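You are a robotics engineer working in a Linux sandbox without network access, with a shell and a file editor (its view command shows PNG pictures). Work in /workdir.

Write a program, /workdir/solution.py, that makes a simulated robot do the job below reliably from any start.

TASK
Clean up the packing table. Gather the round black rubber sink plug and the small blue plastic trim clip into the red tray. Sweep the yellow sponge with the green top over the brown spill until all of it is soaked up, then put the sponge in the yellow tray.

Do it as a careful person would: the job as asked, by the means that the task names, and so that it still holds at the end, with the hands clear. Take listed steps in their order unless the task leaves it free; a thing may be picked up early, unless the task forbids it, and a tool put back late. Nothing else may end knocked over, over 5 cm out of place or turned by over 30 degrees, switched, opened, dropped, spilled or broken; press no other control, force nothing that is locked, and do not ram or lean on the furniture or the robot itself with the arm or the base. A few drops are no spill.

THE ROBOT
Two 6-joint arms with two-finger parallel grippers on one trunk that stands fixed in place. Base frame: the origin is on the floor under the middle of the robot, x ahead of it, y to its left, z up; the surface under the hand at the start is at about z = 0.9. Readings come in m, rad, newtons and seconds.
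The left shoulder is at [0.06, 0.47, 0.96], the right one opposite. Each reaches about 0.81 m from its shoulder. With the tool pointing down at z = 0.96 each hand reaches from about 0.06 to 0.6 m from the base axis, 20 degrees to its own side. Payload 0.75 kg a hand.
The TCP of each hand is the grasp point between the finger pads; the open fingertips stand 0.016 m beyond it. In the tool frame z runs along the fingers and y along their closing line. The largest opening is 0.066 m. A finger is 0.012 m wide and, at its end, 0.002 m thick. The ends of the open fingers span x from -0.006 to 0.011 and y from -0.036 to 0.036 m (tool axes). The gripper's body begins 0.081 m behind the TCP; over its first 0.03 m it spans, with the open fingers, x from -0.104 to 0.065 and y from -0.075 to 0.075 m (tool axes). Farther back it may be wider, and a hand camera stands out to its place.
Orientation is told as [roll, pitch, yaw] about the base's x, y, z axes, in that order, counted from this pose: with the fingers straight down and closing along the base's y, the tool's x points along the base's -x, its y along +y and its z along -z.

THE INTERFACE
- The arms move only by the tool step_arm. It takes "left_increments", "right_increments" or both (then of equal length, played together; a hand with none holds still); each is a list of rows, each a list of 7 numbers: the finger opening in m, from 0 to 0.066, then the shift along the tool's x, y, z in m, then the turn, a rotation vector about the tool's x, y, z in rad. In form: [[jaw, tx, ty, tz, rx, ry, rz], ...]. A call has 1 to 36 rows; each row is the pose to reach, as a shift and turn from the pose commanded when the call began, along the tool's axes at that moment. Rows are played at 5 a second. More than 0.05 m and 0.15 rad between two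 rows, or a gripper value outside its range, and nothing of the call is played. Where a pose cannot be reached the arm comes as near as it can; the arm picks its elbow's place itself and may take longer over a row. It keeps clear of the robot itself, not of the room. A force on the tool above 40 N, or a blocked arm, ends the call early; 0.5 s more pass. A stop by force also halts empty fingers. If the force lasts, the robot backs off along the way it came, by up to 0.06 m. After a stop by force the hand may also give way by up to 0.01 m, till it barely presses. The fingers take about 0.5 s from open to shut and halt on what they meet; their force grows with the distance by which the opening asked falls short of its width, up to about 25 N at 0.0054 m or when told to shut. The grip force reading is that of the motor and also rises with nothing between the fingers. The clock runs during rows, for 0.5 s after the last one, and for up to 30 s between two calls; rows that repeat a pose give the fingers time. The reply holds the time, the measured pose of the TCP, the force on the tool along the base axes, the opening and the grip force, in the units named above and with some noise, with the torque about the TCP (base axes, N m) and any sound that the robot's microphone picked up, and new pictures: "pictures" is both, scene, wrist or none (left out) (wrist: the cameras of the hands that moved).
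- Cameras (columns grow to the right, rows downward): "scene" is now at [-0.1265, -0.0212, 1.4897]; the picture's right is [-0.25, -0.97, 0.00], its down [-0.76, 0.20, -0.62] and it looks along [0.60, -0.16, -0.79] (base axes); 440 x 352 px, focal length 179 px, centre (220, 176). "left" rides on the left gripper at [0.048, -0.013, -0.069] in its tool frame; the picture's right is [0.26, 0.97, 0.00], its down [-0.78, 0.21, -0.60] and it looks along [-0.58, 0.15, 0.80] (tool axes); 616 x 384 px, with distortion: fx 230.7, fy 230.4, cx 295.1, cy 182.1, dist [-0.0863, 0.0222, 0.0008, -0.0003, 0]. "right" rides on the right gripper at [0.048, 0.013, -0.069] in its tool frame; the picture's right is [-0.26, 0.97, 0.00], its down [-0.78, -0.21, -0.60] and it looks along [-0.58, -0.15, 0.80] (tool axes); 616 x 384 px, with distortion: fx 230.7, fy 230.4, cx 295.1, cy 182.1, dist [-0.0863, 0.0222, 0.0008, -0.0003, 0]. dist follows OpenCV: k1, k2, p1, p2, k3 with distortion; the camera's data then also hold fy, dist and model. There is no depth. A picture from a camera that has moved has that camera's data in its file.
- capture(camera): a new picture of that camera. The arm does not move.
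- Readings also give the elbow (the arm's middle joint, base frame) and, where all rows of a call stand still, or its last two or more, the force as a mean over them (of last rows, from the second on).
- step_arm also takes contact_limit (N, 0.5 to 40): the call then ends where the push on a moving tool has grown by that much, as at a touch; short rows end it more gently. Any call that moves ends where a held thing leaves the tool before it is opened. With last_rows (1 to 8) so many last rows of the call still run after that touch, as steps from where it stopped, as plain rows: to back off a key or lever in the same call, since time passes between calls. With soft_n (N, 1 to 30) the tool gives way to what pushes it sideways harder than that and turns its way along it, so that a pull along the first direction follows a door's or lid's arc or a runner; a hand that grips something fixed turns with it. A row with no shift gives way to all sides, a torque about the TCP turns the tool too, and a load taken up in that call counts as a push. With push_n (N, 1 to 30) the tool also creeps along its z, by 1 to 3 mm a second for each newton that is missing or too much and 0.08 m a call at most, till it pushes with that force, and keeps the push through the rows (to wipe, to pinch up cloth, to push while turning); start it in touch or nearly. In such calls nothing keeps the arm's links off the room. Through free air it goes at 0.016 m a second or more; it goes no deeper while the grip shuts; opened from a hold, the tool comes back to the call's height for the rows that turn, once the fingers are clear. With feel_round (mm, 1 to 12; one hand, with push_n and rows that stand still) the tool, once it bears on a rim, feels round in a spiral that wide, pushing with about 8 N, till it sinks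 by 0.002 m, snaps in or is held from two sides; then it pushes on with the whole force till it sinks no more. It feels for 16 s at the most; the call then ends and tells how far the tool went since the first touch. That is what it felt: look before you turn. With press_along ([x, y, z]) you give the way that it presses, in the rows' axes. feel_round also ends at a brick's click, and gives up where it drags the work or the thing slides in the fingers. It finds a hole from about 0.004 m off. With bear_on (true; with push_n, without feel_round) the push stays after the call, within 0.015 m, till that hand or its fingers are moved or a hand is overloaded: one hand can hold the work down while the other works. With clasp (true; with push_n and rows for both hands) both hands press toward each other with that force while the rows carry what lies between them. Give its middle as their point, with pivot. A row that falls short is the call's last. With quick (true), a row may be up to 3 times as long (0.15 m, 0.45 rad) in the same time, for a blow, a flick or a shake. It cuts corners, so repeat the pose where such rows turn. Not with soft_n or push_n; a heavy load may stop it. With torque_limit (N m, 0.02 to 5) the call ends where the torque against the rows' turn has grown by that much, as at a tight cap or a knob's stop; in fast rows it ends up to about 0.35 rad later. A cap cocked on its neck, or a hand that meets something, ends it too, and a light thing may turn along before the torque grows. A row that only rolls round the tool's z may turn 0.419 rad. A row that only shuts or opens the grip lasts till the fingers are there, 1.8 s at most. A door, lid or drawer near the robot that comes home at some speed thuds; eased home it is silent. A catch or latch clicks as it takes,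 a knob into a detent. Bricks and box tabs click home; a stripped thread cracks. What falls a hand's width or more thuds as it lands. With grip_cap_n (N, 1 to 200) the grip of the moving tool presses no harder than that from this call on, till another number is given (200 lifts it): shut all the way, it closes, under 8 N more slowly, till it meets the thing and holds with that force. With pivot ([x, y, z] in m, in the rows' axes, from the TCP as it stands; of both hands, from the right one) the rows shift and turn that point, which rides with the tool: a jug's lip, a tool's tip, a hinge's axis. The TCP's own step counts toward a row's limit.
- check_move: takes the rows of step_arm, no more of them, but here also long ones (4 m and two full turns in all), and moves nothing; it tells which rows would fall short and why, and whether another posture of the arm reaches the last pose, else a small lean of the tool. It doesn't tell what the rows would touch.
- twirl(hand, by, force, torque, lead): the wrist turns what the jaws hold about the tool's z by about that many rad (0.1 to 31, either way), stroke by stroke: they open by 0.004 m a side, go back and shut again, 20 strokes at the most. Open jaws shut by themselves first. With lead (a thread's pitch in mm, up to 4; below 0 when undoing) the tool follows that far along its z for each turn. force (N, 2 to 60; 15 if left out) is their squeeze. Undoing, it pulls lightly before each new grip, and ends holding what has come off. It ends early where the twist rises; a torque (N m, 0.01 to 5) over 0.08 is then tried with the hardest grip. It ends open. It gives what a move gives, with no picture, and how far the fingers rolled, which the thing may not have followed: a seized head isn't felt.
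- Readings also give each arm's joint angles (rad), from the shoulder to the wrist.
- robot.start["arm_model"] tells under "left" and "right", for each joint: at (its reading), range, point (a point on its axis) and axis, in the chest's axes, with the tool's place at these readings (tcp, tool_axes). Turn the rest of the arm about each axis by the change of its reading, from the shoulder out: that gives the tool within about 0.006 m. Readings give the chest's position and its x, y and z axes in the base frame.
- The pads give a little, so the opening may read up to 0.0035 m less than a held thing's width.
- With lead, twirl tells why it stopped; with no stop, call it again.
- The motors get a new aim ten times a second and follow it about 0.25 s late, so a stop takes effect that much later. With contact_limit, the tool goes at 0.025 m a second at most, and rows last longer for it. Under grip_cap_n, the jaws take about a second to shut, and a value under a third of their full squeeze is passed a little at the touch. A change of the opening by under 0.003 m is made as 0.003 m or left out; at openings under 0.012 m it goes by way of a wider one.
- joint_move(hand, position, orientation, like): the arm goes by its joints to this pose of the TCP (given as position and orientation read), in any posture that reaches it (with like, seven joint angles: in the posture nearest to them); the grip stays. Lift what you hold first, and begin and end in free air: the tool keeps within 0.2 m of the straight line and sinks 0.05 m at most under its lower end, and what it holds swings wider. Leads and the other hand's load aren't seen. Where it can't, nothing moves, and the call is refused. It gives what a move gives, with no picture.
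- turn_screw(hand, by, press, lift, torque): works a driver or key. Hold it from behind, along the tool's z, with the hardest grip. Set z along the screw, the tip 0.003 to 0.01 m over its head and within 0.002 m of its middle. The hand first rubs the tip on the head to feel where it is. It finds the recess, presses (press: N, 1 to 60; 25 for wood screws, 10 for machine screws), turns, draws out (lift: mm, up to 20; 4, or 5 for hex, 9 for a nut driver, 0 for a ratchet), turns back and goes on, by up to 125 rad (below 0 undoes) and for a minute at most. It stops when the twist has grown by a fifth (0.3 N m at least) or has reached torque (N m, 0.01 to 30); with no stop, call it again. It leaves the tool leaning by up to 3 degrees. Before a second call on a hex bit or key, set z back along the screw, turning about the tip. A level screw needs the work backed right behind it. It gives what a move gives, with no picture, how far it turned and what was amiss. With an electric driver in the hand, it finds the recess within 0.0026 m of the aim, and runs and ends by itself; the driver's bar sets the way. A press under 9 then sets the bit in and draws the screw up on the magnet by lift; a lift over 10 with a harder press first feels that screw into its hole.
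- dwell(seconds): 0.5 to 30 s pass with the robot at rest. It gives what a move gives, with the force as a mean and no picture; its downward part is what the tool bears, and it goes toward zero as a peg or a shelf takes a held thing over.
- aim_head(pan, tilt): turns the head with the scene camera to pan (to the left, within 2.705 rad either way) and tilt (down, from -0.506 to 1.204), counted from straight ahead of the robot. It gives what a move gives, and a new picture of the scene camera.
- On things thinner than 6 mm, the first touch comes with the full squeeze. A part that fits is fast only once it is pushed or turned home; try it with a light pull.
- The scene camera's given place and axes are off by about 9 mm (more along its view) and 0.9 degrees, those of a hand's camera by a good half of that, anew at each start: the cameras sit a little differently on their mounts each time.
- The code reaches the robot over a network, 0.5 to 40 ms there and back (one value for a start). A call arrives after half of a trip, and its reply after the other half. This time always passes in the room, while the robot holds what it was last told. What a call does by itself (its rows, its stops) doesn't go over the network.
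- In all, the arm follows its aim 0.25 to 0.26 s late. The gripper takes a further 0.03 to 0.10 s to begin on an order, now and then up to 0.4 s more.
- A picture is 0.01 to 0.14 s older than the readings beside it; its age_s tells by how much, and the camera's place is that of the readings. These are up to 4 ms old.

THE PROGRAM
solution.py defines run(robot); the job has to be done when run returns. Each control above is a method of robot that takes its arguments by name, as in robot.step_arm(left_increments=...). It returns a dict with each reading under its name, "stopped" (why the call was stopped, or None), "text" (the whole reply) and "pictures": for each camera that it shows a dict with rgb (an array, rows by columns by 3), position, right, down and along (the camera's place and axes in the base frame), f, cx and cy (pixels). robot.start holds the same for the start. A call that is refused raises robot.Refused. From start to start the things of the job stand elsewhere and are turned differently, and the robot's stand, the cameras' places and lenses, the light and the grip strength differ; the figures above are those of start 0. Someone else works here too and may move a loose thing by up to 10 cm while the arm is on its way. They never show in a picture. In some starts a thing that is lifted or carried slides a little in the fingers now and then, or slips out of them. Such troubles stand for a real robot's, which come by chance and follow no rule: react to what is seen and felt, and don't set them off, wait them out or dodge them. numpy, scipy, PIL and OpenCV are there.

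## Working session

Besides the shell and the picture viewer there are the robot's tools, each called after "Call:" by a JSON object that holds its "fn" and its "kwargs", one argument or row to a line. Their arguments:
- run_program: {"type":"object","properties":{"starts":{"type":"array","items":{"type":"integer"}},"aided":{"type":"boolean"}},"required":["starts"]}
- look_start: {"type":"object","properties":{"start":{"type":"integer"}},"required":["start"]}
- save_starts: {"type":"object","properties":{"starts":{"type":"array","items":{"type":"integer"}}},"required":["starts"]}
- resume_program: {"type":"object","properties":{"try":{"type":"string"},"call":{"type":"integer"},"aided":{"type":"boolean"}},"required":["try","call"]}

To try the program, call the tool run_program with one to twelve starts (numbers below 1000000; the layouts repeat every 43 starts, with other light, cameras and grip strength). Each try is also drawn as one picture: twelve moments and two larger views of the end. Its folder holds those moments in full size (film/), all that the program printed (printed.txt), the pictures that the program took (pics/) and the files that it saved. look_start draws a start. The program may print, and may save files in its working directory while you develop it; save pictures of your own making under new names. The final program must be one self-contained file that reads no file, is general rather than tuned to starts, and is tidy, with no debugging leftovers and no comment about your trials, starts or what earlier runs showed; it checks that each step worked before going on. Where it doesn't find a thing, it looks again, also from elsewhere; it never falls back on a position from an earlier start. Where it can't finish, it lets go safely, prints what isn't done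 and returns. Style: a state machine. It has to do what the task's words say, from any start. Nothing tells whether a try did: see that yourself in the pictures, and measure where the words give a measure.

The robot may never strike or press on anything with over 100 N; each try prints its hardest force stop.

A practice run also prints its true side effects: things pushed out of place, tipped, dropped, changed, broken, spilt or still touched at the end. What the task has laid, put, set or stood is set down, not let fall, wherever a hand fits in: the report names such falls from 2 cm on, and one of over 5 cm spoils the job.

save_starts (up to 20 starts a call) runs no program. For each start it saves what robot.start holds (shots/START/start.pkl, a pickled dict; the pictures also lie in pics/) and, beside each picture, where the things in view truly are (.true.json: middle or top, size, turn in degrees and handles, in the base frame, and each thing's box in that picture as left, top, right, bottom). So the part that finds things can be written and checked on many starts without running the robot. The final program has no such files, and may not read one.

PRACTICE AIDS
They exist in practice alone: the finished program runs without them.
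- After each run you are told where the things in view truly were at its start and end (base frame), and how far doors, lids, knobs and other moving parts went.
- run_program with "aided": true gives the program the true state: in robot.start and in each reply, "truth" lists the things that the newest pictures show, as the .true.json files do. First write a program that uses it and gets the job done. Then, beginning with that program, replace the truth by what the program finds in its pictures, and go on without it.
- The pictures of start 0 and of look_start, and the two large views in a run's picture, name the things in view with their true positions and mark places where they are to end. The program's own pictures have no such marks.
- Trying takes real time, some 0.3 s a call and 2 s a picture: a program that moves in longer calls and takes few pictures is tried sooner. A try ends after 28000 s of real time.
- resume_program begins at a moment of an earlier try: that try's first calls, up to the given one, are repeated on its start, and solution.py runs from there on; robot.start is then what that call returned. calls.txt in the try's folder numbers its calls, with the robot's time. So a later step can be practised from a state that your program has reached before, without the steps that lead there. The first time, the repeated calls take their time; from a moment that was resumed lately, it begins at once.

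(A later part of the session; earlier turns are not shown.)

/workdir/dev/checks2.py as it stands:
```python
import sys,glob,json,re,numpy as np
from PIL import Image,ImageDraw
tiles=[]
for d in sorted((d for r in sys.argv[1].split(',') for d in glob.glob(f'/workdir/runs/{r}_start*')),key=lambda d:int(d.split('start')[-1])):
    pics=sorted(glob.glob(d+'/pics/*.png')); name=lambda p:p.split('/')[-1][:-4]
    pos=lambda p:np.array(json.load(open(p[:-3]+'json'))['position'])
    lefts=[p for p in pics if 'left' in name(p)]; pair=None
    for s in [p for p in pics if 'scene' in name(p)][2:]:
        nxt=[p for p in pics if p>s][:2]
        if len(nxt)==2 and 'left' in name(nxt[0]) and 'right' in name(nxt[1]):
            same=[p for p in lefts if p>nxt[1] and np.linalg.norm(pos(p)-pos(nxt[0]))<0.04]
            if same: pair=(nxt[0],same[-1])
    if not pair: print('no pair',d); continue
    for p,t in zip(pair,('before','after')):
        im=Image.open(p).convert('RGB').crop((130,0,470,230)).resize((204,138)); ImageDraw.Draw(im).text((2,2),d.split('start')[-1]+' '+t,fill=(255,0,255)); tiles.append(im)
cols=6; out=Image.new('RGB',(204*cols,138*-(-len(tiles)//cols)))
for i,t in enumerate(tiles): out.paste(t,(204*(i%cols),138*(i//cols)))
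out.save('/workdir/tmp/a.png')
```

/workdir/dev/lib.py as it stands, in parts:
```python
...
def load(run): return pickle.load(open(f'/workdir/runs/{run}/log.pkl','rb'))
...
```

```bash
cd /workdir; cat src/b_seeing.py
```

```text
# ---------------------------------------------------------------- seeing

def thicker_than(pixels, mask):
    return cv2.morphologyEx(mask.astype(np.uint8), cv2.MORPH_OPEN, np.ones((pixels, pixels))) > 0


class View:
    """One picture, scaled so that the table is white, with its camera."""

    def __init__(self, picture):
        self.position = np.array(picture["position"], float)
        self.pivot = self.position
        self.axes = np.column_stack([picture["right"], picture["down"], picture["along"]])
        self.f = picture["f"]
        self.lens = np.array([[self.f, 0, picture["cx"]], [0, picture.get("fy", self.f), picture["cy"]], [0, 0, 1]])
        self.dist = np.array(picture.get("dist", np.zeros(5)), float)
        rgb = np.asarray(picture["rgb"], np.float32)
        sample = rgb[::4, ::4].reshape(-1, 3)
        pale = sample[sample.min(1) >= 0.65 * sample.max(1)]
        white = np.median(pale[pale.max(1) >= np.percentile(pale.max(1), 70)], 0)
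        self.image = cv2.GaussianBlur(rgb, (0, 0), 0.6) / np.maximum(white, 1)
        self.clipped = rgb >= 250
        self.illegible = self.clipped[..., :2].all(2)
        self.hidden = np.zeros(rgb.shape[:2], bool)

    def mask(self, colour):
        r, g, b = cv2.split(self.image)
        high = self.image.max(2)
        if colour == "red":
            found = thicker_than(3, (r - np.maximum(g, b) > 0.25 * r) & (r > 0.2) & (g - b < 0.3 * (r - b)))
        elif colour == "green":
            found = (g - np.maximum(r, b) > 0.02 + 0.05 * g) & (g > 0.12)
        elif colour == "yellow":
            found = (np.minimum(r, g) - b > 0.3 * high) & (high > 0.35) & (g > 0.7 * r) & (g < 1.15 * r)
        elif colour == "foam":
            found = (np.minimum(r, g) - b > 0.1 * high) & (high > 0.35) & (g > 0.8 * r) & (g < 1.15 * r)
        elif colour == "blue":
            found = (b - r > 0.07 + 0.1 * b) & (b > 1.08 * g)
        elif self.position[Z] > TABLE + 0.4:
            found = (high < 0.55) & (high - self.image.min(2) < 0.13)
        else:  # From near by, shadows show and have to be told from black.
            found = thicker_than(5, (high < 0.45) & (high - self.image.min(2) < 0.13))
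        return found & ~self.hidden

    def flat(self, pixels):
        """Pixels as points on the ideal picture plane at distance 1."""
        pixels = np.asarray(pixels, float).reshape(-1, 1, 2)
        return cv2.undistortPointsIter(pixels, self.lens, self.dist, None, None, (3, 20, 1e-7))[:, 0]

    def rays(self, pixels):
        flat = self.flat(pixels)
        return np.c_[flat, np.ones(len(flat))] @ self.axes.T

    def on_table(self, pixels, height=0.0):
        rays = self.rays(pixels)
        reach = (TABLE + height - self.position[Z]) / np.minimum(rays[:, Z], -1e-3)
        return self.position[:2] + rays[:, :2] * reach[:, None]

    def project(self, points, error=(0.0, 0.0, 0.0)):
        """Points on the ideal picture plane, given the camera's error: tilt about x, tilt about y, height."""
        tilt = rot([error[X], error[Y], 0])
        position = self.pivot + tilt @ (self.position - self.pivot) + UP * error[Z]
        seen = (points - position) @ (tilt @ self.axes)
        return seen[:, :2] / np.maximum(seen[:, 2:], 1e-3)

    def silhouette(self, points, error=(0.0, 0.0, 0.0)):
        return hull(self.project(points, error))

    def sample(self, layer, flat, missing=0.0):
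        """What a layer of the picture holds at points of the ideal picture plane."""
        rays = np.c_[np.clip(flat, -3, 3), np.ones(len(flat))]
        pixels = cv2.projectPoints(rays, np.zeros(3), np.zeros(3), self.lens, self.dist)[0][:, 0]
        return map_coordinates(layer.astype(np.float32), pixels.T[::-1], order=1, cval=missing)

    def blobs(self, colour):
        mask = self.mask(colour).astype(np.uint8)
        contours, links = cv2.findContours(mask, cv2.RETR_CCOMP, cv2.CHAIN_APPROX_NONE)
        return [c[:, 0] for k, c in enumerate(contours) if links[0, k, 3] < 0 and len(c) >= 4]

    def edge(self, contour, convex, contrast=0.15):
        """A blob's outline to a fraction of a pixel, except where it is hidden or fades into shadow."""
        tangent = (np.roll(contour, -2, 0) - np.roll(contour, 2, 0)).astype(float)
        normal = np.c_[-tangent[:, 1], tangent[:, 0]] / (np.linalg.norm(tangent, axis=1)[:, None] + 1e-9)
        across = contour[:, None] + np.linspace(-3, 4, 15)[None, :, None] * normal[:, None]
        where = [across[..., 1], across[..., 0]]
        colour = np.stack([map_coordinates(c, where, order=1, mode="nearest") for c in cv2.split(self.image)], -1)
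        inner, outer = colour[:, :2].mean(1), colour[:, -2:].mean(1)
        step = inner - outer
        share = np.einsum("ijk,ik->ij", colour - outer[:, None], step) / ((step ** 2).sum(1)[:, None] + 1e-9)
        points = contour + normal * (np.clip(share, 0, 1).sum(1) * 0.5 - 3.25)[:, None]
        good = (outer.max(1) > 0.4) & (np.abs(step).max(1) > contrast)
        good &= map_coordinates(self.hidden.astype(float), where, order=0, cval=1.0).max(1) == 0
        if convex:
            border = cv2.convexHull(contour)
            good &= np.array([cv2.pointPolygonTest(border, (float(u), float(v)), True) < 2 for u, v in contour])
        return points[good]


@dataclass
class Blob:
    place: np.ndarray
    match: float
    contour: np.ndarray


@dataclass
class Fit:
    shape: Thing
    place: np.ndarray
    error: np.ndarray
    misfit: float


def in_work_area(xy):
    return 0.15 < xy[X] < 0.80 and abs(xy[Y]) < 0.6


def candidates(view, thing):
    """The blobs of the thing's colour, best first by how well they match its outline at their distance."""
    middle = np.vstack(thing.parts)[:, Z].mean()
    found = []
    for contour in view.blobs(thing.colour):
        border = hull((contour[:, None] + [[-0.5, 0], [0.5, 0], [0, -0.5], [0, 0.5]]).reshape(-1, 2))
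        xy = view.on_table(centroid(border), middle)[0]
        shape = view.flat(border)
        expected = view.project(np.vstack(thing.placed([*xy, 0])))
        if not (in_work_area(xy) and 0.25 < np.ptp(shape, axis=0).max() / np.ptp(expected, axis=0).max() < 3):
            continue
        filled = (cv2.contourArea(contour) + len(contour) / 2) / cv2.contourArea(border.astype(np.float32))
        best = Blob(np.r_[xy, 0], 0.0, contour)
        for yaw in np.arange(0, max(thing.period, 0.1), math.pi / 18):
            model = view.silhouette(np.vstack(thing.placed([*xy, yaw])))
            match = min(1.0, filled / 0.7) * overlap(shape, model + centroid(shape) - centroid(model))
            if match > best.match:
                best = Blob(np.r_[xy, yaw], match, contour)
        found.append(best)
    return sorted(found, key=lambda blob: -blob.match)


def fit_outline(view, thing, points, guess, doubt):
    """Fits the thing's place, and the camera's error within its doubt, to points of an outline."""
    def misfit(x):
        return view.f * np.min([outside(points, view.silhouette(part, x[3:])) for part in thing.placed(x)], 0)

    def cost(x):
        off = misfit(x)
        robust = np.sign(off) * np.sqrt(2 * np.log1p(off ** 2 / 2))
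        return np.r_[robust * math.sqrt(min(1.0, 30 / len(points))) / 0.6, x[3:] / doubt, x[2] - guess[2]]

    scale = [0.002, 0.002, 0.05, 0.01, 0.01, 0.002]
    x = least_squares(cost, np.r_[guess, 0, 0, 0], x_scale=scale, max_nfev=40).x
    return Fit(thing, x[:3], x[3:], float(np.percentile(np.abs(misfit(x)), 65)))


def inner_points(view, thing, place, error=(0.0, 0.0, 0.0)):
    """A grid of points within the thing's silhouette."""
    shapes = [view.silhouette(part, error) for part in thing.placed(place)]
    low, high = np.vstack(shapes).min(0), np.vstack(shapes).max(0)
    grid = low + (high - low) * np.mgrid[0:1:30j, 0:1:30j].reshape(2, -1).T
    return grid[np.min([outside(grid, shape) for shape in shapes], 0) <= 0]


def support(view, thing, fit, contour):
    """The shares of a fitted thing's silhouette that show its colour, and that show something else."""
    points = inner_points(view, thing, fit.place, fit.error)
    if len(points) == 0:
        return 0.0, 1.0
    coloured = view.mask(thing.colour)
    legible = coloured | ~view.illegible
    other = legible & ~coloured & ~view.hidden & (view.image.max(2) > 0.4)
    if thing is YELLOW_TRAY:  # Its floor may look white with glare, or be covered by the sponge.
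        other &= cv2.fillConvexPoly(np.zeros(other.shape, np.uint8), cv2.convexHull(contour), 1) == 0
    total = max(view.sample(legible, points).sum(), 0.5 * len(points))
    return view.sample(coloured, points).sum() / total, view.sample(other, points).sum() / total


def measure(view, thing, doubt, near=None):
    """The best fit of the thing in a picture, or None where nothing there bears it out."""
    blobs = [blob for blob in candidates(view, thing)
             if blob.match > 0.12 and (near is None or distance(blob.place, near) < 0.16)]
    for blob in blobs[:3]:
        edge = view.edge(blob.contour, len(thing.parts) == 1, 0.33 if thing.colour == "dark" else 0.15)
        if len(edge) < 12:
            continue
        turns = np.arange(0, max(thing.period, 0.1), min(thing.period, math.pi) / 3 or 1.0)
        guesses = [blob.place + [0, 0, turn] for turn in turns] + ([] if near is None else [np.array(near)])
        fits = [fit_outline(view, thing, view.flat(edge), guess, doubt) for guess in guesses]
        fit = min(fits, key=lambda each: each.misfit)
        shown, belied = support(view, thing, fit, blob.contour)
        dbg('    fit', thing.name, fit.place, 'err', np.degrees(fit.error[:2]).round(1), round(fit.error[2], 4), 'match %.2f misfit %.2f shown %.2f belied %.2f' % (blob.match, fit.misfit, shown, belied))
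        close = fit.misfit < 0.7 + 0.0005 * view.f / np.linalg.norm(view.position - [*fit.place[:2], TABLE])
        credible = (np.abs(fit.error) < 4 * np.array(doubt) + 0.01).all()
        if close and credible and shown > 0.25 + belied / 4 and belied < 0.4:
            return fit
    return thing.upset and measure(view, thing.upset, doubt, near)


def refine_carton(view, place):
    """The carton's place by its red end and bands, where the picture shows enough of them."""
    points = inner_points(view, CARTON, place)
    for contour in sorted(view.blobs("red"), key=len, reverse=True)[:3]:
        edge = view.edge(contour, convex=True)
        if len(edge) > 100 and (outside(points, hull(view.flat(contour))) < 0).mean() > 0.1:
            fit = fit_outline(view, CARTON, view.flat(edge), place, (0.003, 0.003, 0.001))
            dbg('    carton', place, fit.place, round(fit.misfit, 2))
            if fit.misfit < 1.0 and distance(fit.place, place) < 0.05:
                return fit.place
    return place


def stains(view, centre, radius, level, places):
    """The brown patches round a centre, each as its table points and the area that has the spill's full colour."""
    steps = np.arange(-radius, radius, STAIN_GRID)
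    grid = np.stack(np.meshgrid(steps, steps, indexing="ij"), -1).reshape(-1, 2) + centre[:2]
    flat = view.project(np.c_[grid, np.full(len(grid), TABLE)])
    strong = (view.image.min(2) < 0.45 * view.image.max(2)) | (view.image.max(2) < 0.55) | view.mask("red")
    bare = view.sample(cv2.dilate(strong.astype(np.uint8), np.ones((5, 5))), flat, missing=1.0) < 0.5
    for thing in {YELLOW_TRAY, SPONGE} & set(places):
        box = slab(*(2 * thing.size[:2] + 0.025), 0.01, (0.0, thing.size[Z]))
        bare &= outside(flat, view.silhouette(placed(box, places[thing]))) > 0
    if not bare.any():
        return []
    r, g, b = (view.sample(layer, flat) for layer in cv2.split(view.image))
    tint = (r - b) / np.maximum(r, 0.1) - 0.4 * (1 - r)  # A shadow is brown too, but only as far as it is dark.
    tint -= max(np.median(tint[bare]), 0.0)
    hue = (g - b) / np.maximum(r - b, 0.01)
    overexposed = view.sample(view.clipped[..., 0], flat) > 0.5  # There, brown looks yellow.
    hue = np.where(overexposed, np.minimum(hue, 0.8), hue)
    found = bare & (tint > level) & (hue > 0.45) & (hue < 0.9)
    full = (tint > 0.23) & (hue < 0.82)
    count, labels = cv2.connectedComponents(found.reshape(len(steps), -1).astype(np.uint8))
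    patches = [np.flatnonzero(labels == k) for k in range(1, count)]
    return [(grid[patch], full[patch].sum() * STAIN_GRID ** 2) for patch in patches if len(patch) >= 4]


def find_spill(view, centre, radius, places):
    """The spill nearest to a centre as table points, or None. A glint may split it into several patches."""
    patches = [(points, full) for points, full in stains(view, centre, radius, 0.16, places)
               if full > 0.00004 and np.ptp(points, axis=0).max() < 0.16]
    large = [points.mean(0) for points, full in patches if full > 0.001]
    main = min(large, key=lambda middle: distance(middle, centre), default=None)
    if main is None or distance(main, centre) > radius:
        return None
    return np.vstack([points for points, _ in patches if distance(points.mean(0), main) < 0.06])


def remains_of(view, spill, places):
    """What is still brown where the spill was, as table points."""
    border = hull(spill)
    patches = [points for points, full in stains(view, spill.mean(0), 0.1, 0.1, places)
               if outside(points, border).min() < (0.04 if full > 0.00004 else 0.005)]
    return np.vstack([np.empty((0, 2)), *patches])


@dataclass
class Lie:
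    """How the sponge lies: the middle of its top, and the top's normal."""
    top: np.ndarray
    normal: np.ndarray

    def level(self, tilt):
        return self.normal[Z] > math.cos(tilt) and self.top[Z] < TABLE + SPONGE.size[Z] + 0.018

    def lifted_from(self, resting):
        raised = self.top[Z] - resting.top[Z]
        return raised > 0.008 or (raised > 0.001 and np.linalg.norm(self.normal - resting.normal) > 0.09)


STOWED = Lie(UP * (TABLE + WALL + SPONGE.size[Z]), UP)  # Flat on a tray's floor.


def sponge_lie(view, near):
    """The lie of the sponge near a place, however it leans, or None."""
    view.pivot = np.r_[near[:2], TABLE + SPONGE.size[Z]]
    fit = measure(view, SPONGE, (0.2, 0.2, 0.015), near)
    if fit is None:
        return None
    tilt = rot([fit.error[X], fit.error[Y], 0])
    lie = Lie(view.pivot + tilt.T @ [*(fit.place[:2] - near[:2]), -fit.error[Z]], tilt.T @ UP)
    dbg('    lie', lie.top, lie.normal[:2], 'tilt %.1f' % math.degrees(math.acos(lie.normal[Z])))
    return lie


def match_sponge(view, grid, length, width, tilt):
    """How well a sponge with this tilt along its length matches the colours at a grid of points, and its best lie."""
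    flat, height = view.project(grid), SPONGE.size[Z]
    green, yellow = (view.sample(view.mask(colour), flat) > 0.5 for colour in ("green", "foam"))
    layers = [slab(length, width, 0.008, np.array(z) - height) for z in ((GREEN_FROM, height), (0, GREEN_FROM))]
    best = 0.0, None
    if not green.any():
        return best
    for yaw in np.arange(0, 2 * math.pi, math.pi / 36):
        turn, top = rot(UP * yaw) @ rot([0, tilt, 0]), grid[green].mean(0)
        for _ in range(3):
            pad, foam = (outside(flat, view.silhouette(layer @ turn.T + top)) < 0 for layer in layers)
            pad, foam = (pad, foam & ~pad) if turn[:, Z] @ (view.position - top) > 0 else (pad & ~foam, foam)
            top = top + grid[green].mean(0) - grid[pad].mean(0) if pad.any() else top
        match = ((pad & green).sum() + (foam & yellow).sum() / 2) / ((pad | green).sum() + foam.sum() / 2)
        if match > best[0]:
            best = match, Lie(top, turn[:, Z])
    return best


def rough_lie(view, near):
    """The lie of a steeply leaning or standing sponge near a place, or None."""
    best, sides = (0.55, None), 2 * SPONGE.size[:2]
    mesh = near[:2] + 0.002 * np.mgrid[-90:91, -90:91].reshape(2, -1).T
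    for (length, width), tilt in itertools.product((sides[::-1], sides), (0.0, 0.45, 0.75, math.pi / 2)):
        height = length / 2 * math.sin(tilt) + SPONGE.size[Z] * math.cos(tilt)
        grid = np.c_[mesh, np.full(len(mesh), TABLE + height)]
        green = view.sample(view.mask("green"), view.project(grid)) > 0.5
        if green.sum() >= 50:
            grid = grid[np.abs(grid - np.median(grid[green], 0)).max(1) < 0.08]
            grid = grid[view.sample(view.hidden, view.project(grid), missing=1.0) < 0.5]
            best = max(best, match_sponge(view, grid, length, width, tilt), key=lambda each: each[0])
    dbg('    rough', best)
    return best[1]
```

```bash
cd /workdir; cat src/c_arm.py; cat build.py; python3 dev/checks2.py 070; ls runs/070_start387 runs/070_start387/film
```

```text
# ---------------------------------------------------------------- one arm

class Setback(Exception):
    """A step did not work out."""


class Hand:
    """One arm with its camera. Poses are corrected by what the pictures tell of the readings' errors."""

    def __init__(self, robot, side):
        self.robot, self.side, self.jaw = robot, side, OPEN
        model = robot.start["arm_model"][side]
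        joints = np.array(model["point"]) + robot.start["chest position"]
        self.shoulder = joints[1]
        self.upper_arm = np.linalg.norm(joints[3] - joints[1])
        self.forearm = np.linalg.norm(joints[5] - joints[3])
        self.length = np.linalg.norm(np.array(model["tcp"]) - model["point"][5])
        self.twist, self.rise = np.eye(3), 0.0  # How the hand is truly turned and raised against its readings.
        self.mount, self.calibrations = np.zeros(3), 0  # How its camera is shifted against its given place.
        self.backdrop = 0.0  # The brightest that each pixel has been: only the fingers stay dark.
        self.load, self.places, self.shapes = None, {}, {}
        self.read(robot.start)
        self.sent = self.reading
        self.look()

    def read(self, reply):
        axes = Rotation.from_euler("xyz", reply[self.side + "_orientation"]).as_matrix() @ DOWN
        self.reading = (np.array(reply[self.side + "_position"], float), axes)
        self.force = np.array(reply.get(self.side + "_mean force", reply[self.side + "_force"]))
        self.width = reply[self.side + "_grip_width"]
        self.squeeze = reply[self.side + "_finger_force"]
        self.picture = (reply.get("pictures") or {}).get(self.side)

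    def bearing(self, xy):
        return math.atan2(xy[Y] - self.shoulder[Y], xy[X] - self.shoulder[X])

    def to_pose(self, position, axes):
        roll, pitch, yaw = Rotation.from_matrix(self.twist @ axes @ DOWN).as_euler("xyz")
        bearing = self.bearing(position)
        return np.r_[position + UP * self.rise, bearing + wrap(yaw - bearing), -pitch, roll]

    def from_pose(self, pose):
        return pose[..., :3] - UP * self.rise, self.twist.T @ tool_axes(pose)

    @property
    def pose(self):
        return self.to_pose(*self.reading)

    @property
    def tips(self):
        return drawn_back(self.pose, -TIP)[:3]

    @property
    def aim(self):
        return self.to_pose(*self.sent)

    def slack(self, poses):
        """For each pose, the arm's length to spare, up to what is ample; negative where the wrist can't bend so."""
        position, axes = self.from_pose(poses)
        wrist = position - self.length * axes[..., Z] - self.shoulder
        span = np.linalg.norm(wrist, axis=1)
        bearing = np.arctan2(wrist[:, Y], wrist[:, X])
        elbow = (span ** 2 + self.forearm ** 2 - self.upper_arm ** 2) / (2 * span * self.forearm)
        slope = np.arcsin(wrist[:, Z] / span) - np.arccos(np.clip(elbow, -1, 1))
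        forearm = np.c_[np.cos(bearing) * np.cos(slope), np.sin(bearing) * np.cos(slope), np.sin(slope)]
        bends = (forearm * axes[..., Z]).sum(1) > math.cos(2.15)
        rolls = np.abs(poses[:, YAW] - bearing) < 2.7
        spare = np.minimum(self.upper_arm + self.forearm - span, AMPLE_SLACK)
        return np.where(bends & rolls & (span > 0.2), spare, -1.0)

    def within_reach(self, pose, enough=AMPLE_SLACK):
        """The pose tilted away from the shoulder, and if need be drawn in, by as little as leaves enough slack."""
        bearing = self.bearing(pose)
        tilts = np.arange(0, max(0.9 - pose[LEAN], 0.05), 0.01)
        poses = pose + np.outer(tilts, [0, 0, 0, 0, math.cos(bearing - pose[YAW]), math.sin(bearing - pose[YAW])])
        slack = np.minimum(self.slack(poses), enough)
        lack = np.clip(LEAST_SLACK - slack.max(), 0, 0.04)
        return poses[np.argmax(slack)] - np.r_[lack * heading(bearing), 0, 0, 0, 0]

    def above(self, xy, back):
        """A pose from which the camera has xy in full view, with the fingertips so far from it."""
        yaw = self.bearing(xy)
        spot = xy[:2] - 0.1 * back * heading(yaw)
        poses = np.array([pointing(spot, 0, yaw, lean, back) for lean in np.arange(0, 1.0, 0.02)])
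        slack = self.slack(poses)
        if slack.max() < LEAST_SLACK:
            raise Setback("it lies out of reach")
        return poses[np.argmax(slack)]

    def holding(self):
        if self.load is SPONGE:
            return self.squeeze > 1.5
        return self.load is not None and self.width > 0.003

    def row(self, position, axes):
        origin, frame = self.sent
        turn = Rotation.from_matrix(frame.T @ axes).as_rotvec()
        return np.r_[self.jaw, frame.T @ (position - origin), turn].tolist()

    def move(self, *waypoints, jaw=None, stride=0.03, rest=1, look=False, **options):
        """Goes straight from waypoint to waypoint. Raises a Setback when blocked or when the load is lost."""
        self.jaw = self.jaw if jaw is None else float(np.clip(jaw, 0, OPEN))
        path = [self.aim]
        for goal in waypoints:
            change = goal - path[-1]
            count = math.ceil(max(np.linalg.norm(change[:3]), 0.23 * np.abs(change[3:]).sum(), stride) / stride)
            path += list(np.linspace(path[-1], goal, count + 1)[1:])
        path = path[1:] + [path[-1]] * rest
        for first in range(0, len(path), MOST_ROWS):
            part = [self.from_pose(pose) for pose in path[first:first + MOST_ROWS]]
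            rows = [self.row(*pose) for pose in part]
            pictures = "wrist" if look and first + MOST_ROWS >= len(path) else "none"
            reply = self.robot.step_arm(**{self.side + "_increments": rows}, pictures=pictures, **options)
            self.read(reply)
            stopped = reply["stopped"] or ("out of reach" if "out of reach" in reply["text"] else "")
            self.sent = self.reading if stopped else part[-1]
            if self.load and not self.holding():
                raise Setback(f"the {self.load.name} slipped out of the fingers")
            false_alarm = re.search(r"row (\d+).*held thing", stopped)  # The load only gave in the fingers.
            if false_alarm and waypoints:
                return self.move(*path[first + int(false_alarm[1]):], stride=stride, look=look)
            if stopped and waypoints:
                raise Setback(f"the {self.side} arm was stopped on its way")

    def nudge(self, goal, **options):
        """Moves by what the readings lack of the goal, which makes up for the soft joints."""
        self.move(self.aim + goal - self.pose, **options)

    def settle(self, goal):
        for _ in range(4):
            self.nudge(goal)
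            if np.abs(goal - self.pose)[:3].max() < 0.002:
                return

    def creep(self, tips):
        """Goes slowly up or down, without the jump of a joint that has stuck, till the fingertips are at this z."""
        way = np.sign(tips - self.tips[Z])
        for _ in range(20):
            if way * (tips - self.tips[Z]) < 0.001:
                return
            self.move(self.within_reach(shifted(self.aim, up=0.005 * way)), stride=0.002)

    def travel(self, goal, height=0.1 + SAG, **options):
        """Goes to a pose with the TCP at least so high over the table on the way."""
        start, end = (shifted(pose, up=max(0.0, TABLE + height - pose[Z])) for pose in (self.aim, goal))
        count = 2 + int(distance(start, end) / 0.06 + abs(end[YAW] - start[YAW]) / 0.5)
        route = [self.within_reach(pose) for pose in np.linspace(start, end, count)]
        self.move(*route, self.within_reach(goal), **options)

    def rise_by(self, height, **options):
        pressing = max(0.0, self.pose[Z] - self.aim[Z])
        self.move(self.within_reach(shifted(self.aim, up=height + pressing)), **options)

    def lower(self, goal, beyond=0.008):
        """Comes down to a pose, or a little beyond, till the hand meets something. Gives the height left over."""
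        enough = self.slack(goal[None])[0]
        for _ in range(20):
            before = self.pose[Z]
            left = before - goal[Z]
            if left < 0.001 - beyond:
                break
            step = float(np.clip(left - 0.004, 0.004, 0.01))
            if left > 0.008:
                self.nudge(self.within_reach(shifted(goal, up=left - step), enough), rest=2)
            else:
                self.move(shifted(self.aim, up=-step), rest=2)
            if before - self.pose[Z] < 0.6 * step and self.force[Z] > 9:
                self.move(shifted(self.aim, up=min((self.force[Z] - 7) / 2300, 0.008)))
                break
        dbg('    lowered, off', self.pose - goal)
        return self.pose[Z] - goal[Z]

    def brush(self, path, jaw):
        """Comes down at the start of a path and follows it slowly, pushing along what lies in the way."""
        self.travel(shifted(path[0], up=0.04 + SAG), height=0.12 + SAG, jaw=jaw)
        if self.lower(shifted(path[0], up=-0.003), beyond=0.0) > 0.012:
            raise Setback("the fingers met something on their way down")
        self.creep(self.tips[Z] + 0.003)
        for pose in path[1:]:
            self.nudge(pose, stride=0.005)
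        self.rise_by(0.05, stride=0.01)
        self.move(jaw=OPEN)

    def release(self, opening=OPEN):
        self.load = None
        self.move(jaw=opening, rest=3)

    def shift_jaw(self, opening, still):
        """Changes the opening while the left (1) or the right (-1) finger stays where it is."""
        for jaw in np.linspace(self.jaw, opening, 5)[1:]:
            self.move(shifted(self.aim, left=still * (self.jaw - jaw) / 2), jaw=jaw)

    def look(self):
        """The hand camera's view from where the hand is now, with the camera's place corrected."""
        if self.picture is None:
            self.move(look=True)
        view = View(self.picture)
        position, axes = self.reading
        if self.width > OPEN - 0.001:
            if self.calibrations < CALIBRATIONS:
                self.backdrop = np.maximum(self.backdrop, view.image.max(2))
                self.calibrate(view)
            view.hidden = cv2.dilate((self.backdrop < 0.55).astype(np.uint8), np.ones((3, 3))) > 0
        if self.load is PLUG:  # It covers the middle of the picture.
            view.illegible |= view.mask("dark")
        view.pivot = position + UP * self.rise
        view.position = view.pivot + self.twist @ (view.position - position + axes @ self.mount)
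        view.axes = self.twist @ view.axes
        return view

    def calibrate(self, view):
        """Finds where the camera sits on the hand from the corners of the two open fingertips."""
        position, axes = self.reading
        dark = cv2.resize(self.backdrop, None, fx=4, fy=4) < 0.55
        corners = []
        for inward, left in ((1, 95), (-1, 295)):
            window = dark[4 * 60:4 * 220, 4 * left:4 * (left + 200)].astype(np.uint8)
            count, labels, stats, _ = cv2.connectedComponentsWithStats(window)
            if count < 2:
                return
            v, u = np.nonzero(labels == 1 + np.argmax(stats[1:, cv2.CC_STAT_AREA]))
            sideways = 1.0 if (inward == 1) == (self.side == "left") else 0.2
            k = np.argmax(inward * sideways * u - v)
            corners.append([(u[k] - 1.5) / 4 + left, (v[k] - 1.5) / 4 + 60])
        rays = view.rays(corners) @ axes
        pair = np.column_stack([-rays[0], rays[1]])
        depths = np.linalg.lstsq(pair, [0, OPEN, 0], rcond=None)[0]
        mount = np.array([0.006, 0.0, TIP]) - depths @ rays / 2 - axes.T @ (view.position - position)
        if np.linalg.norm(pair @ depths - [0, OPEN, 0]) < 0.0015 and np.linalg.norm(mount) < 0.028:
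            self.mount = mount
            self.calibrations += 1
        dbg('    calibrate', self.side, self.calibrations, mount, np.linalg.norm(pair @ depths - [0, OPEN, 0]).round(4))

    def see(self, thing, near, doubt=FINE):
        """The thing's place in the hand's picture, or None. What the fit tells of the hand's errors is kept."""
        view, fit = self.look(), None
        if thing in (PLUG, CLIP):  # It may lie partly behind a tray.
            view.hidden |= view.mask("red") | view.mask("yellow")
            fit = measure(view, thing, doubt, near)
        fit = fit or measure(self.look(), thing, doubt, near)
        if fit is None:
            return None
        self.twist = rot([fit.error[X], fit.error[Y], 0]) @ self.twist
        self.rise += fit.error[Z]
        self.places[thing], self.shapes[thing] = fit.place, fit.shape
        dbg('    see', thing.name, 'UPSET' * (fit.shape is not thing), fit.place, 'twist', np.degrees(cv2.Rodrigues(self.twist)[0].ravel()).round(1), 'rise %.4f' % self.rise)
        return fit.place

    def confirm(self, thing, within=0.012):
        """Measures a thing anew. Raises a Setback unless it is still where it was."""
        before = self.places[thing]
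        place = self.see(thing, before)
        if place is None or distance(place, before) > within:
            raise Setback(f"the {thing.name} is not where it was")
        return place

    def sponge_ahead(self, level):
        """How far ahead of the fingertips the sponge's middle is. `level` is a pose in which it lay on the table."""
        view, pose = self.look(), self.pose
        turn = tool_axes(level) @ tool_axes(pose).T
        view.position, view.axes = level[:3] + turn @ (view.position - pose[:3]), turn @ view.axes
        rows, columns = np.nonzero(view.mask("green"))
        top = view.on_table(np.c_[columns, rows], GREEN_FROM) if len(rows) else np.empty((0, 2))
        points = in_frame(top, drawn_back(level, -TIP)[[X, Y, YAW]])
        along = points[(np.abs(points[:, Y]) < 0.015) & (np.abs(points[:, X]) < 0.1), X]
        if len(along) < 200:
            raise Setback("the sponge is not between the fingers")
        dbg('    ahead', np.percentile(along, 0.5) + SPONGE.size[X], np.percentile(along, 99.5) - SPONGE.size[X])
        return float(np.percentile(along, 0.5) + SPONGE.size[X])

    @property
    def obstacles(self):
        return {thing: self.places[thing] for thing in (RED_TRAY, YELLOW_TRAY, CARTON) if thing in self.places}
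import sys,glob,re
src=''.join(open(f).read() for f in sorted(glob.glob('/workdir/src/[a-z]_*.py')))
if 'final' in sys.argv:
    src=''.join(l for l in src.splitlines(True) if not l.strip().startswith('dbg('))
else:
    for f in sys.argv[1:]: src+=open(f).read()
    src+=open('/workdir/dev/proxy.py').read()
compile(src,'solution.py','exec')
open('/workdir/solution.py','w').write(src); print(len(src.splitlines()),'lines')
runs/070_start387:
calls.txt
film
film.png
log.pkl
pics
printed.txt
solution.py
trace.txt

runs/070_start387/film:
00_0s.png
01_17s.png
02_42s.png
03_61s.png
04_78s.png
05_99s.png
06_126s.png
07_147s.png
08_176s.png
09_210s.png
10_263s.png
11_293s.png
```

View /workdir/tmp/a.png

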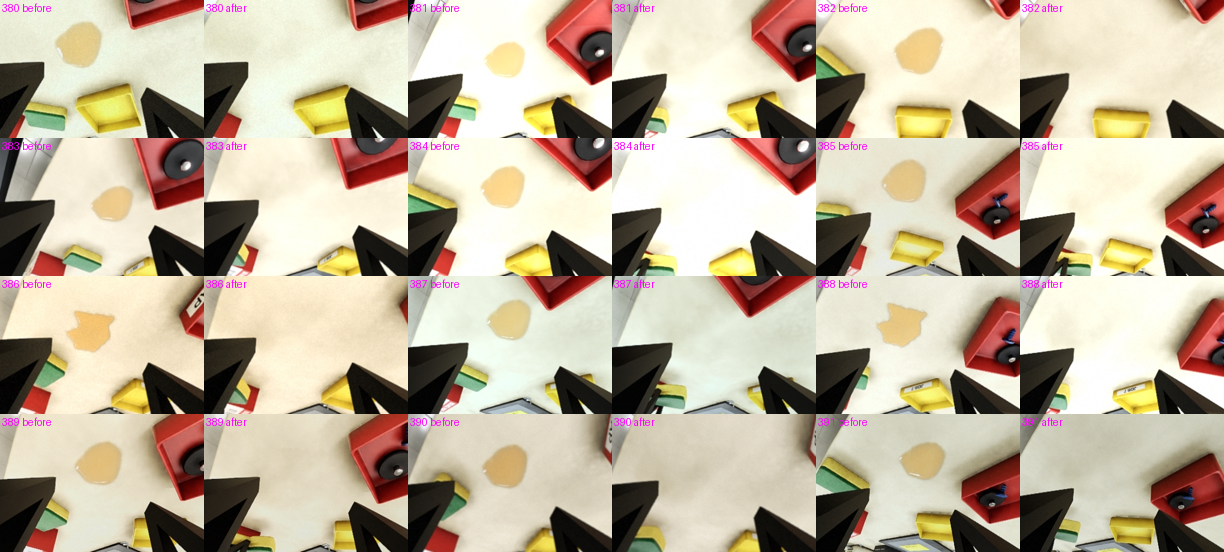

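```bash
cd /workdir; cat dev/checks2.py; cat dev/strip.py; ls runs/070_start387/pics | head -80 | tr '\n' ' '; grep -n "in tray?" runs/070_start387/trace.txt; grep -n "in tray?" runs/070_start391/trace.txt; cat dev/lint.py
```

```text
import sys,glob,json,re,numpy as np
from PIL import Image,ImageDraw
tiles=[]
for d in sorted((d for r in sys.argv[1].split(',') for d in glob.glob(f'/workdir/runs/{r}_start*')),key=lambda d:int(d.split('start')[-1])):
    pics=sorted(glob.glob(d+'/pics/*.png')); name=lambda p:p.split('/')[-1][:-4]
    pos=lambda p:np.array(json.load(open(p[:-3]+'json'))['position'])
    lefts=[p for p in pics if 'left' in name(p)]; pair=None
    for s in [p for p in pics if 'scene' in name(p)][2:]:
        nxt=[p for p in pics if p>s][:2]
        if len(nxt)==2 and 'left' in name(nxt[0]) and 'right' in name(nxt[1]):
            same=[p for p in lefts if p>nxt[1] and np.linalg.norm(pos(p)-pos(nxt[0]))<0.04]
            if same: pair=(nxt[0],same[-1])
    if not pair: print('no pair',d); continue
    for p,t in zip(pair,('before','after')):
        im=Image.open(p).convert('RGB').crop((130,0,470,230)).resize((204,138)); ImageDraw.Draw(im).text((2,2),d.split('start')[-1]+' '+t,fill=(255,0,255)); tiles.append(im)
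cols=6; out=Image.new('RGB',(204*cols,138*-(-len(tiles)//cols)))
for i,t in enumerate(tiles): out.paste(t,(204*(i%cols),138*(i//cols)))
out.save('/workdir/tmp/a.png')
import sys
from PIL import Image,ImageDraw
run,ns=sys.argv[1],sys.argv[2:]
o=Image.new('RGB',(4*308,192*-(-len(ns)//4)))
for i,n in enumerate(ns):
    im=Image.open(f'/workdir/runs/{run}/pics/{n}.png').convert('RGB').resize((308,192)); ImageDraw.Draw(im).text((2,2),n,fill=(255,0,255)); o.paste(im,(308*(i%4),192*(i//4)))
o.save('/workdir/tmp/b.png')
000_left.json 000_left.png 000_right.json 000_right.png 000_scene.json 000_scene.png 001_left.json 001_left.png 002_right.json 002_right.png 004_scene.json 004_scene.png 005_left.json 005_left.png 006_left.json 006_left.png 008_left.json 008_left.png 009_left.json 009_left.png 011_left.json 011_left.png 013_left.json 013_left.png 014_left.json 014_left.png 016_left.json 016_left.png 028_left.json 028_left.png 049_left.json 049_left.png 050_left.json 050_left.png 052_left.json 052_left.png 053_left.json 053_left.png 055_left.json 055_left.png 056_left.json 056_left.png 068_left.json 068_left.png 085_left.json 085_left.png 087_right.json 087_right.png 089_right.json 089_right.png 090_left.json 090_left.png 094_scene.json 094_scene.png 095_left.json 095_left.png 098_right.json 098_right.png 099_right.json 099_right.png 100_right.json 100_right.png 118_right.json 118_right.png 119_right.json 119_right.png 121_right.json 121_right.png 122_right.json 122_right.png 123_right.json 123_right.png 125_right.json 125_right.png 126_right.json 126_right.png 127_right.json 127_right.png 128_right.json 128_right.png 17:    in tray? sink plug [0.5209 0.0997 0.    ] 0.95 beyond 0.1259
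18:    in tray? sink plug [ 0.7951 -0.3301  0.    ] 0.57 beyond 0.3947
19:    in tray? sink plug [0.2532 0.0169 0.    ] 0.07 beyond 0.0237
39:    in tray? sink plug [0.4777 0.1646 0.    ] 0.89 beyond 0.1100
40:    in tray? sink plug [ 0.762  -0.3127  0.    ] 0.6 beyond 0.3624
41:    in tray? sink plug [0.2322 0.025  0.    ] 0.35 beyond 0.0463
42:    in tray? sink plug [ 0.1978 -0.382   0.    ] 0.19 beyond 0.3105
92:    in tray? sink plug [ 0.343  -0.0026  0.    ] 0.96 beyond -0.0224
97:    in tray? trim clip [0.5007 0.2508 0.    ] 0.96 beyond 0.1763
144:    in tray? trim clip [0.3241 0.0368 4.7124] 0.74 beyond -0.0206
17:    in tray? sink plug [0.591  0.1819 0.    ] 0.87 beyond 0.1506
18:    in tray? sink plug [ 0.793 -0.332  0.   ] 0.17 beyond 0.2172
38:    in tray? sink plug [0.6382 0.2443 0.    ] 0.29 beyond 0.1938
90:    in tray? sink plug [ 0.5504 -0.0466  0.    ] 0.92 beyond -0.0216
145:    in tray? trim clip [ 0.537  -0.0304  2.2689] 0.9 beyond -0.0235
import ast,builtins,re,collections,symtable
src=open('/workdir/solution.py').read(); tree=ast.parse(src)
loads=collections.Counter(n.id for n in ast.walk(tree) if isinstance(n,ast.Name) and isinstance(n.ctx,ast.Load))
attrs=collections.Counter(n.attr for n in ast.walk(tree) if isinstance(n,ast.Attribute) and isinstance(n.ctx,ast.Load))
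top=set()
for n in tree.body:
    if isinstance(n,(ast.FunctionDef,ast.ClassDef)): top.add(n.name)
    elif isinstance(n,ast.Assign): top|={m.id for t in n.targets for m in ast.walk(t) if isinstance(m,ast.Name)}
    elif isinstance(n,(ast.Import,ast.ImportFrom)): top|={(a.asname or a.name).split('.')[0] for a in n.names}
print('unused top',[t for t in top if not loads[t]])
states={m.lower() for m in re.findall(r'(\w+) = auto',src)}
for c in tree.body:
    if isinstance(c,ast.ClassDef):
        print(c.name,'unused methods',[m.name for m in c.body if isinstance(m,ast.FunctionDef) and not attrs[m.name] and m.name not in states and m.name!='__init__'])
print('stored never read',{n.attr for n in ast.walk(tree) if isinstance(n,ast.Attribute) and isinstance(n.ctx,ast.Store) and not attrs[n.attr]})
def walk(t):
    for s in t.get_symbols():
        if s.is_global() and s.is_referenced() and s.get_name() not in top and not hasattr(builtins,s.get_name()): print('undefined',t.get_name(),s.get_name())
    for c in t.get_children(): walk(c)
walk(symtable.symtable(src,'s','exec'))
for f in ast.walk(tree):
    if isinstance(f,ast.FunctionDef):
        ld={n.id for n in ast.walk(f) if isinstance(n,ast.Name) and isinstance(n.ctx,ast.Load)}
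        st={n.id for n in ast.walk(f) if isinstance(n,ast.Name) and isinstance(n.ctx,ast.Store)}|{a.arg for a in f.args.args}
        if st-ld-{'_','self'}: print('unused local',f.name,st-ld-{'_','self'})
```

```bash
cd /workdir; cat > dev/trays.py <<'E'
# last close picture of the red tray (the one before the right hand's first look for the yellow tray), per run
import sys,glob,json,numpy as np
from PIL import Image,ImageDraw
tiles=[]
dirs=sorted((d for r in sys.argv[1].split(',') for d in glob.glob(f'/workdir/runs/{r}_start*')),key=lambda d:int(d.split('start')[-1]))
if len(sys.argv)>2: dirs=[d for d in dirs if d.split('start')[-1] in sys.argv[2:]]
for d in dirs:
    pics=sorted(glob.glob(d+'/pics/*.png')); best=None
    for p in pics:
        if 'scene' in p.split('/')[-1]: continue
        a=np.asarray(Image.open(p).convert('RGB')).astype(int); r,g,b=a[...,0],a[...,1],a[...,2]
        red=(r-np.maximum(g,b)>0.35*r)&(r>60)
        c=red[40:260,170:450]
        if c.sum()>3500 and json.load(open(p[:-3]+'json'))['position'][1]>-0.2:
            v,u=np.nonzero(c); best=(p,int(np.median(u))+170,int(np.median(v))+40)
    if not best: print('none',d); continue
    p,u,v=best
    im=Image.open(p).convert('RGB').crop((u-90,v-80,u+90,v+80)).resize((203,180)); ImageDraw.Draw(im).text((2,2),d.split('start')[-1]+' '+p.split('/')[-1][:-4],fill=(0,0,255)); tiles.append(im)
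cols=6; out=Image.new('RGB',(203*min(cols,len(tiles)),180*-(-len(tiles)//cols)))
for i,t in enumerate(tiles): out.paste(t,(203*(i%cols),180*(i//cols)))
out.save('/workdir/tmp/b.png')
E
python3 dev/trays.py 070
```

```text
(no output)
```

View /workdir/tmp/b.png

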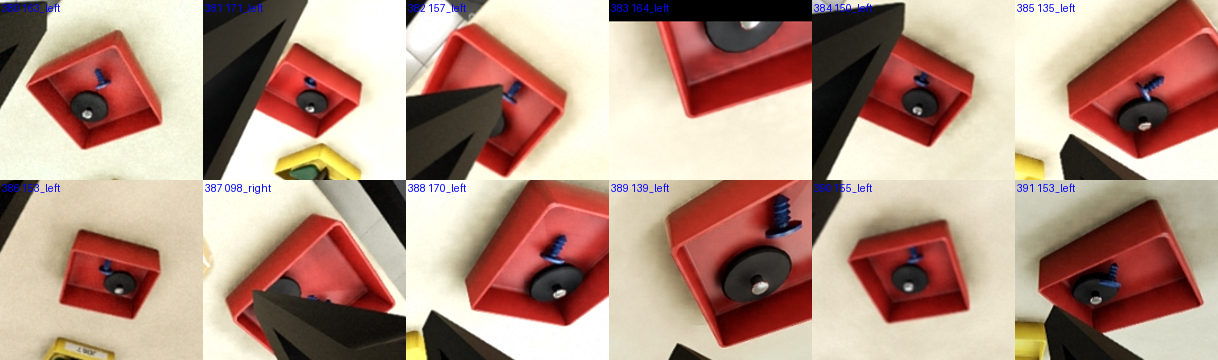

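```bash
cd /workdir; grep -l "red tray is not where" runs/*/printed.txt | while read f; do d=$(dirname $f); if [ -f $d/trace.txt ]; then n=$(grep -n "red tray is not where" $d/trace.txt | head -1 | cut -d: -f1); k=$(head -$n $d/trace.txt | grep -c "STATE SET_DOWN_PART"); echo "$d setdowns_before=$k"; fi; done; echo; cat runs/0[4-7]*/printed.txt | grep -E "^[A-Z_]+: " | sed 's/[0-9.]\+/N/g' | sort | uniq -c | sort -rn | head -30; ls runs | wc -l
```

```text
runs/029_start14 setdowns_before=1
runs/064_start332 setdowns_before=1

     74 PICK_PART: the sink plug is not where it was
     39 PICK_PART: it lies out of reach
     24 FIND_PART: the trim clip is nowhere to be seen
     22 LEVEL_SPONGE: it lies out of reach
     14 SET_DOWN_PART: the trim clip slipped out of the fingers
     14 FIND_TRAY: the yellow tray is not where it was
     10 FIND_PART: the sink plug is nowhere to be seen
      9 WIPE: it lies out of reach
      8 PICK_PART: the trim clip is not where it was
      4 PICK_PART: the fingers missed the sink plug
      4 PICK_PART: the fingers met something above the sink plug
      3 WIPE: the right arm was stopped on its way
      3 STOW_SPONGE: the yellow tray is not where it was
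      3 SET_DOWN_PART: the sink plug met something above the tray's floor
      2 SET_DOWN_PART: the red tray is not where it was
      1 STOW_SPONGE: the yellow tray is no longer under the sponge
      1 SET_DOWN_PART: the sink plug slipped out of the fingers
334
```

```bash
cd /workdir; python3 build.py final; python3 dev/lint.py; grep -n -i -E "dbg|truth|open\(|pickle|debug|start [0-9]|trial" solution.py; awk 'length>120' solution.py | wc -l; cp solution.py tmp/final_v2.py; md5sum solution.py
```

```text
1539 lines
unused top ['run']
Thing unused methods []
View unused methods []
Blob unused methods []
Fit unused methods []
Lie unused methods []
Setback unused methods []
Hand unused methods []
State unused methods []
Job unused methods []
stored never read set()
0
464070ef32e6e08b98cb085bceafbeaa  solution.py
```

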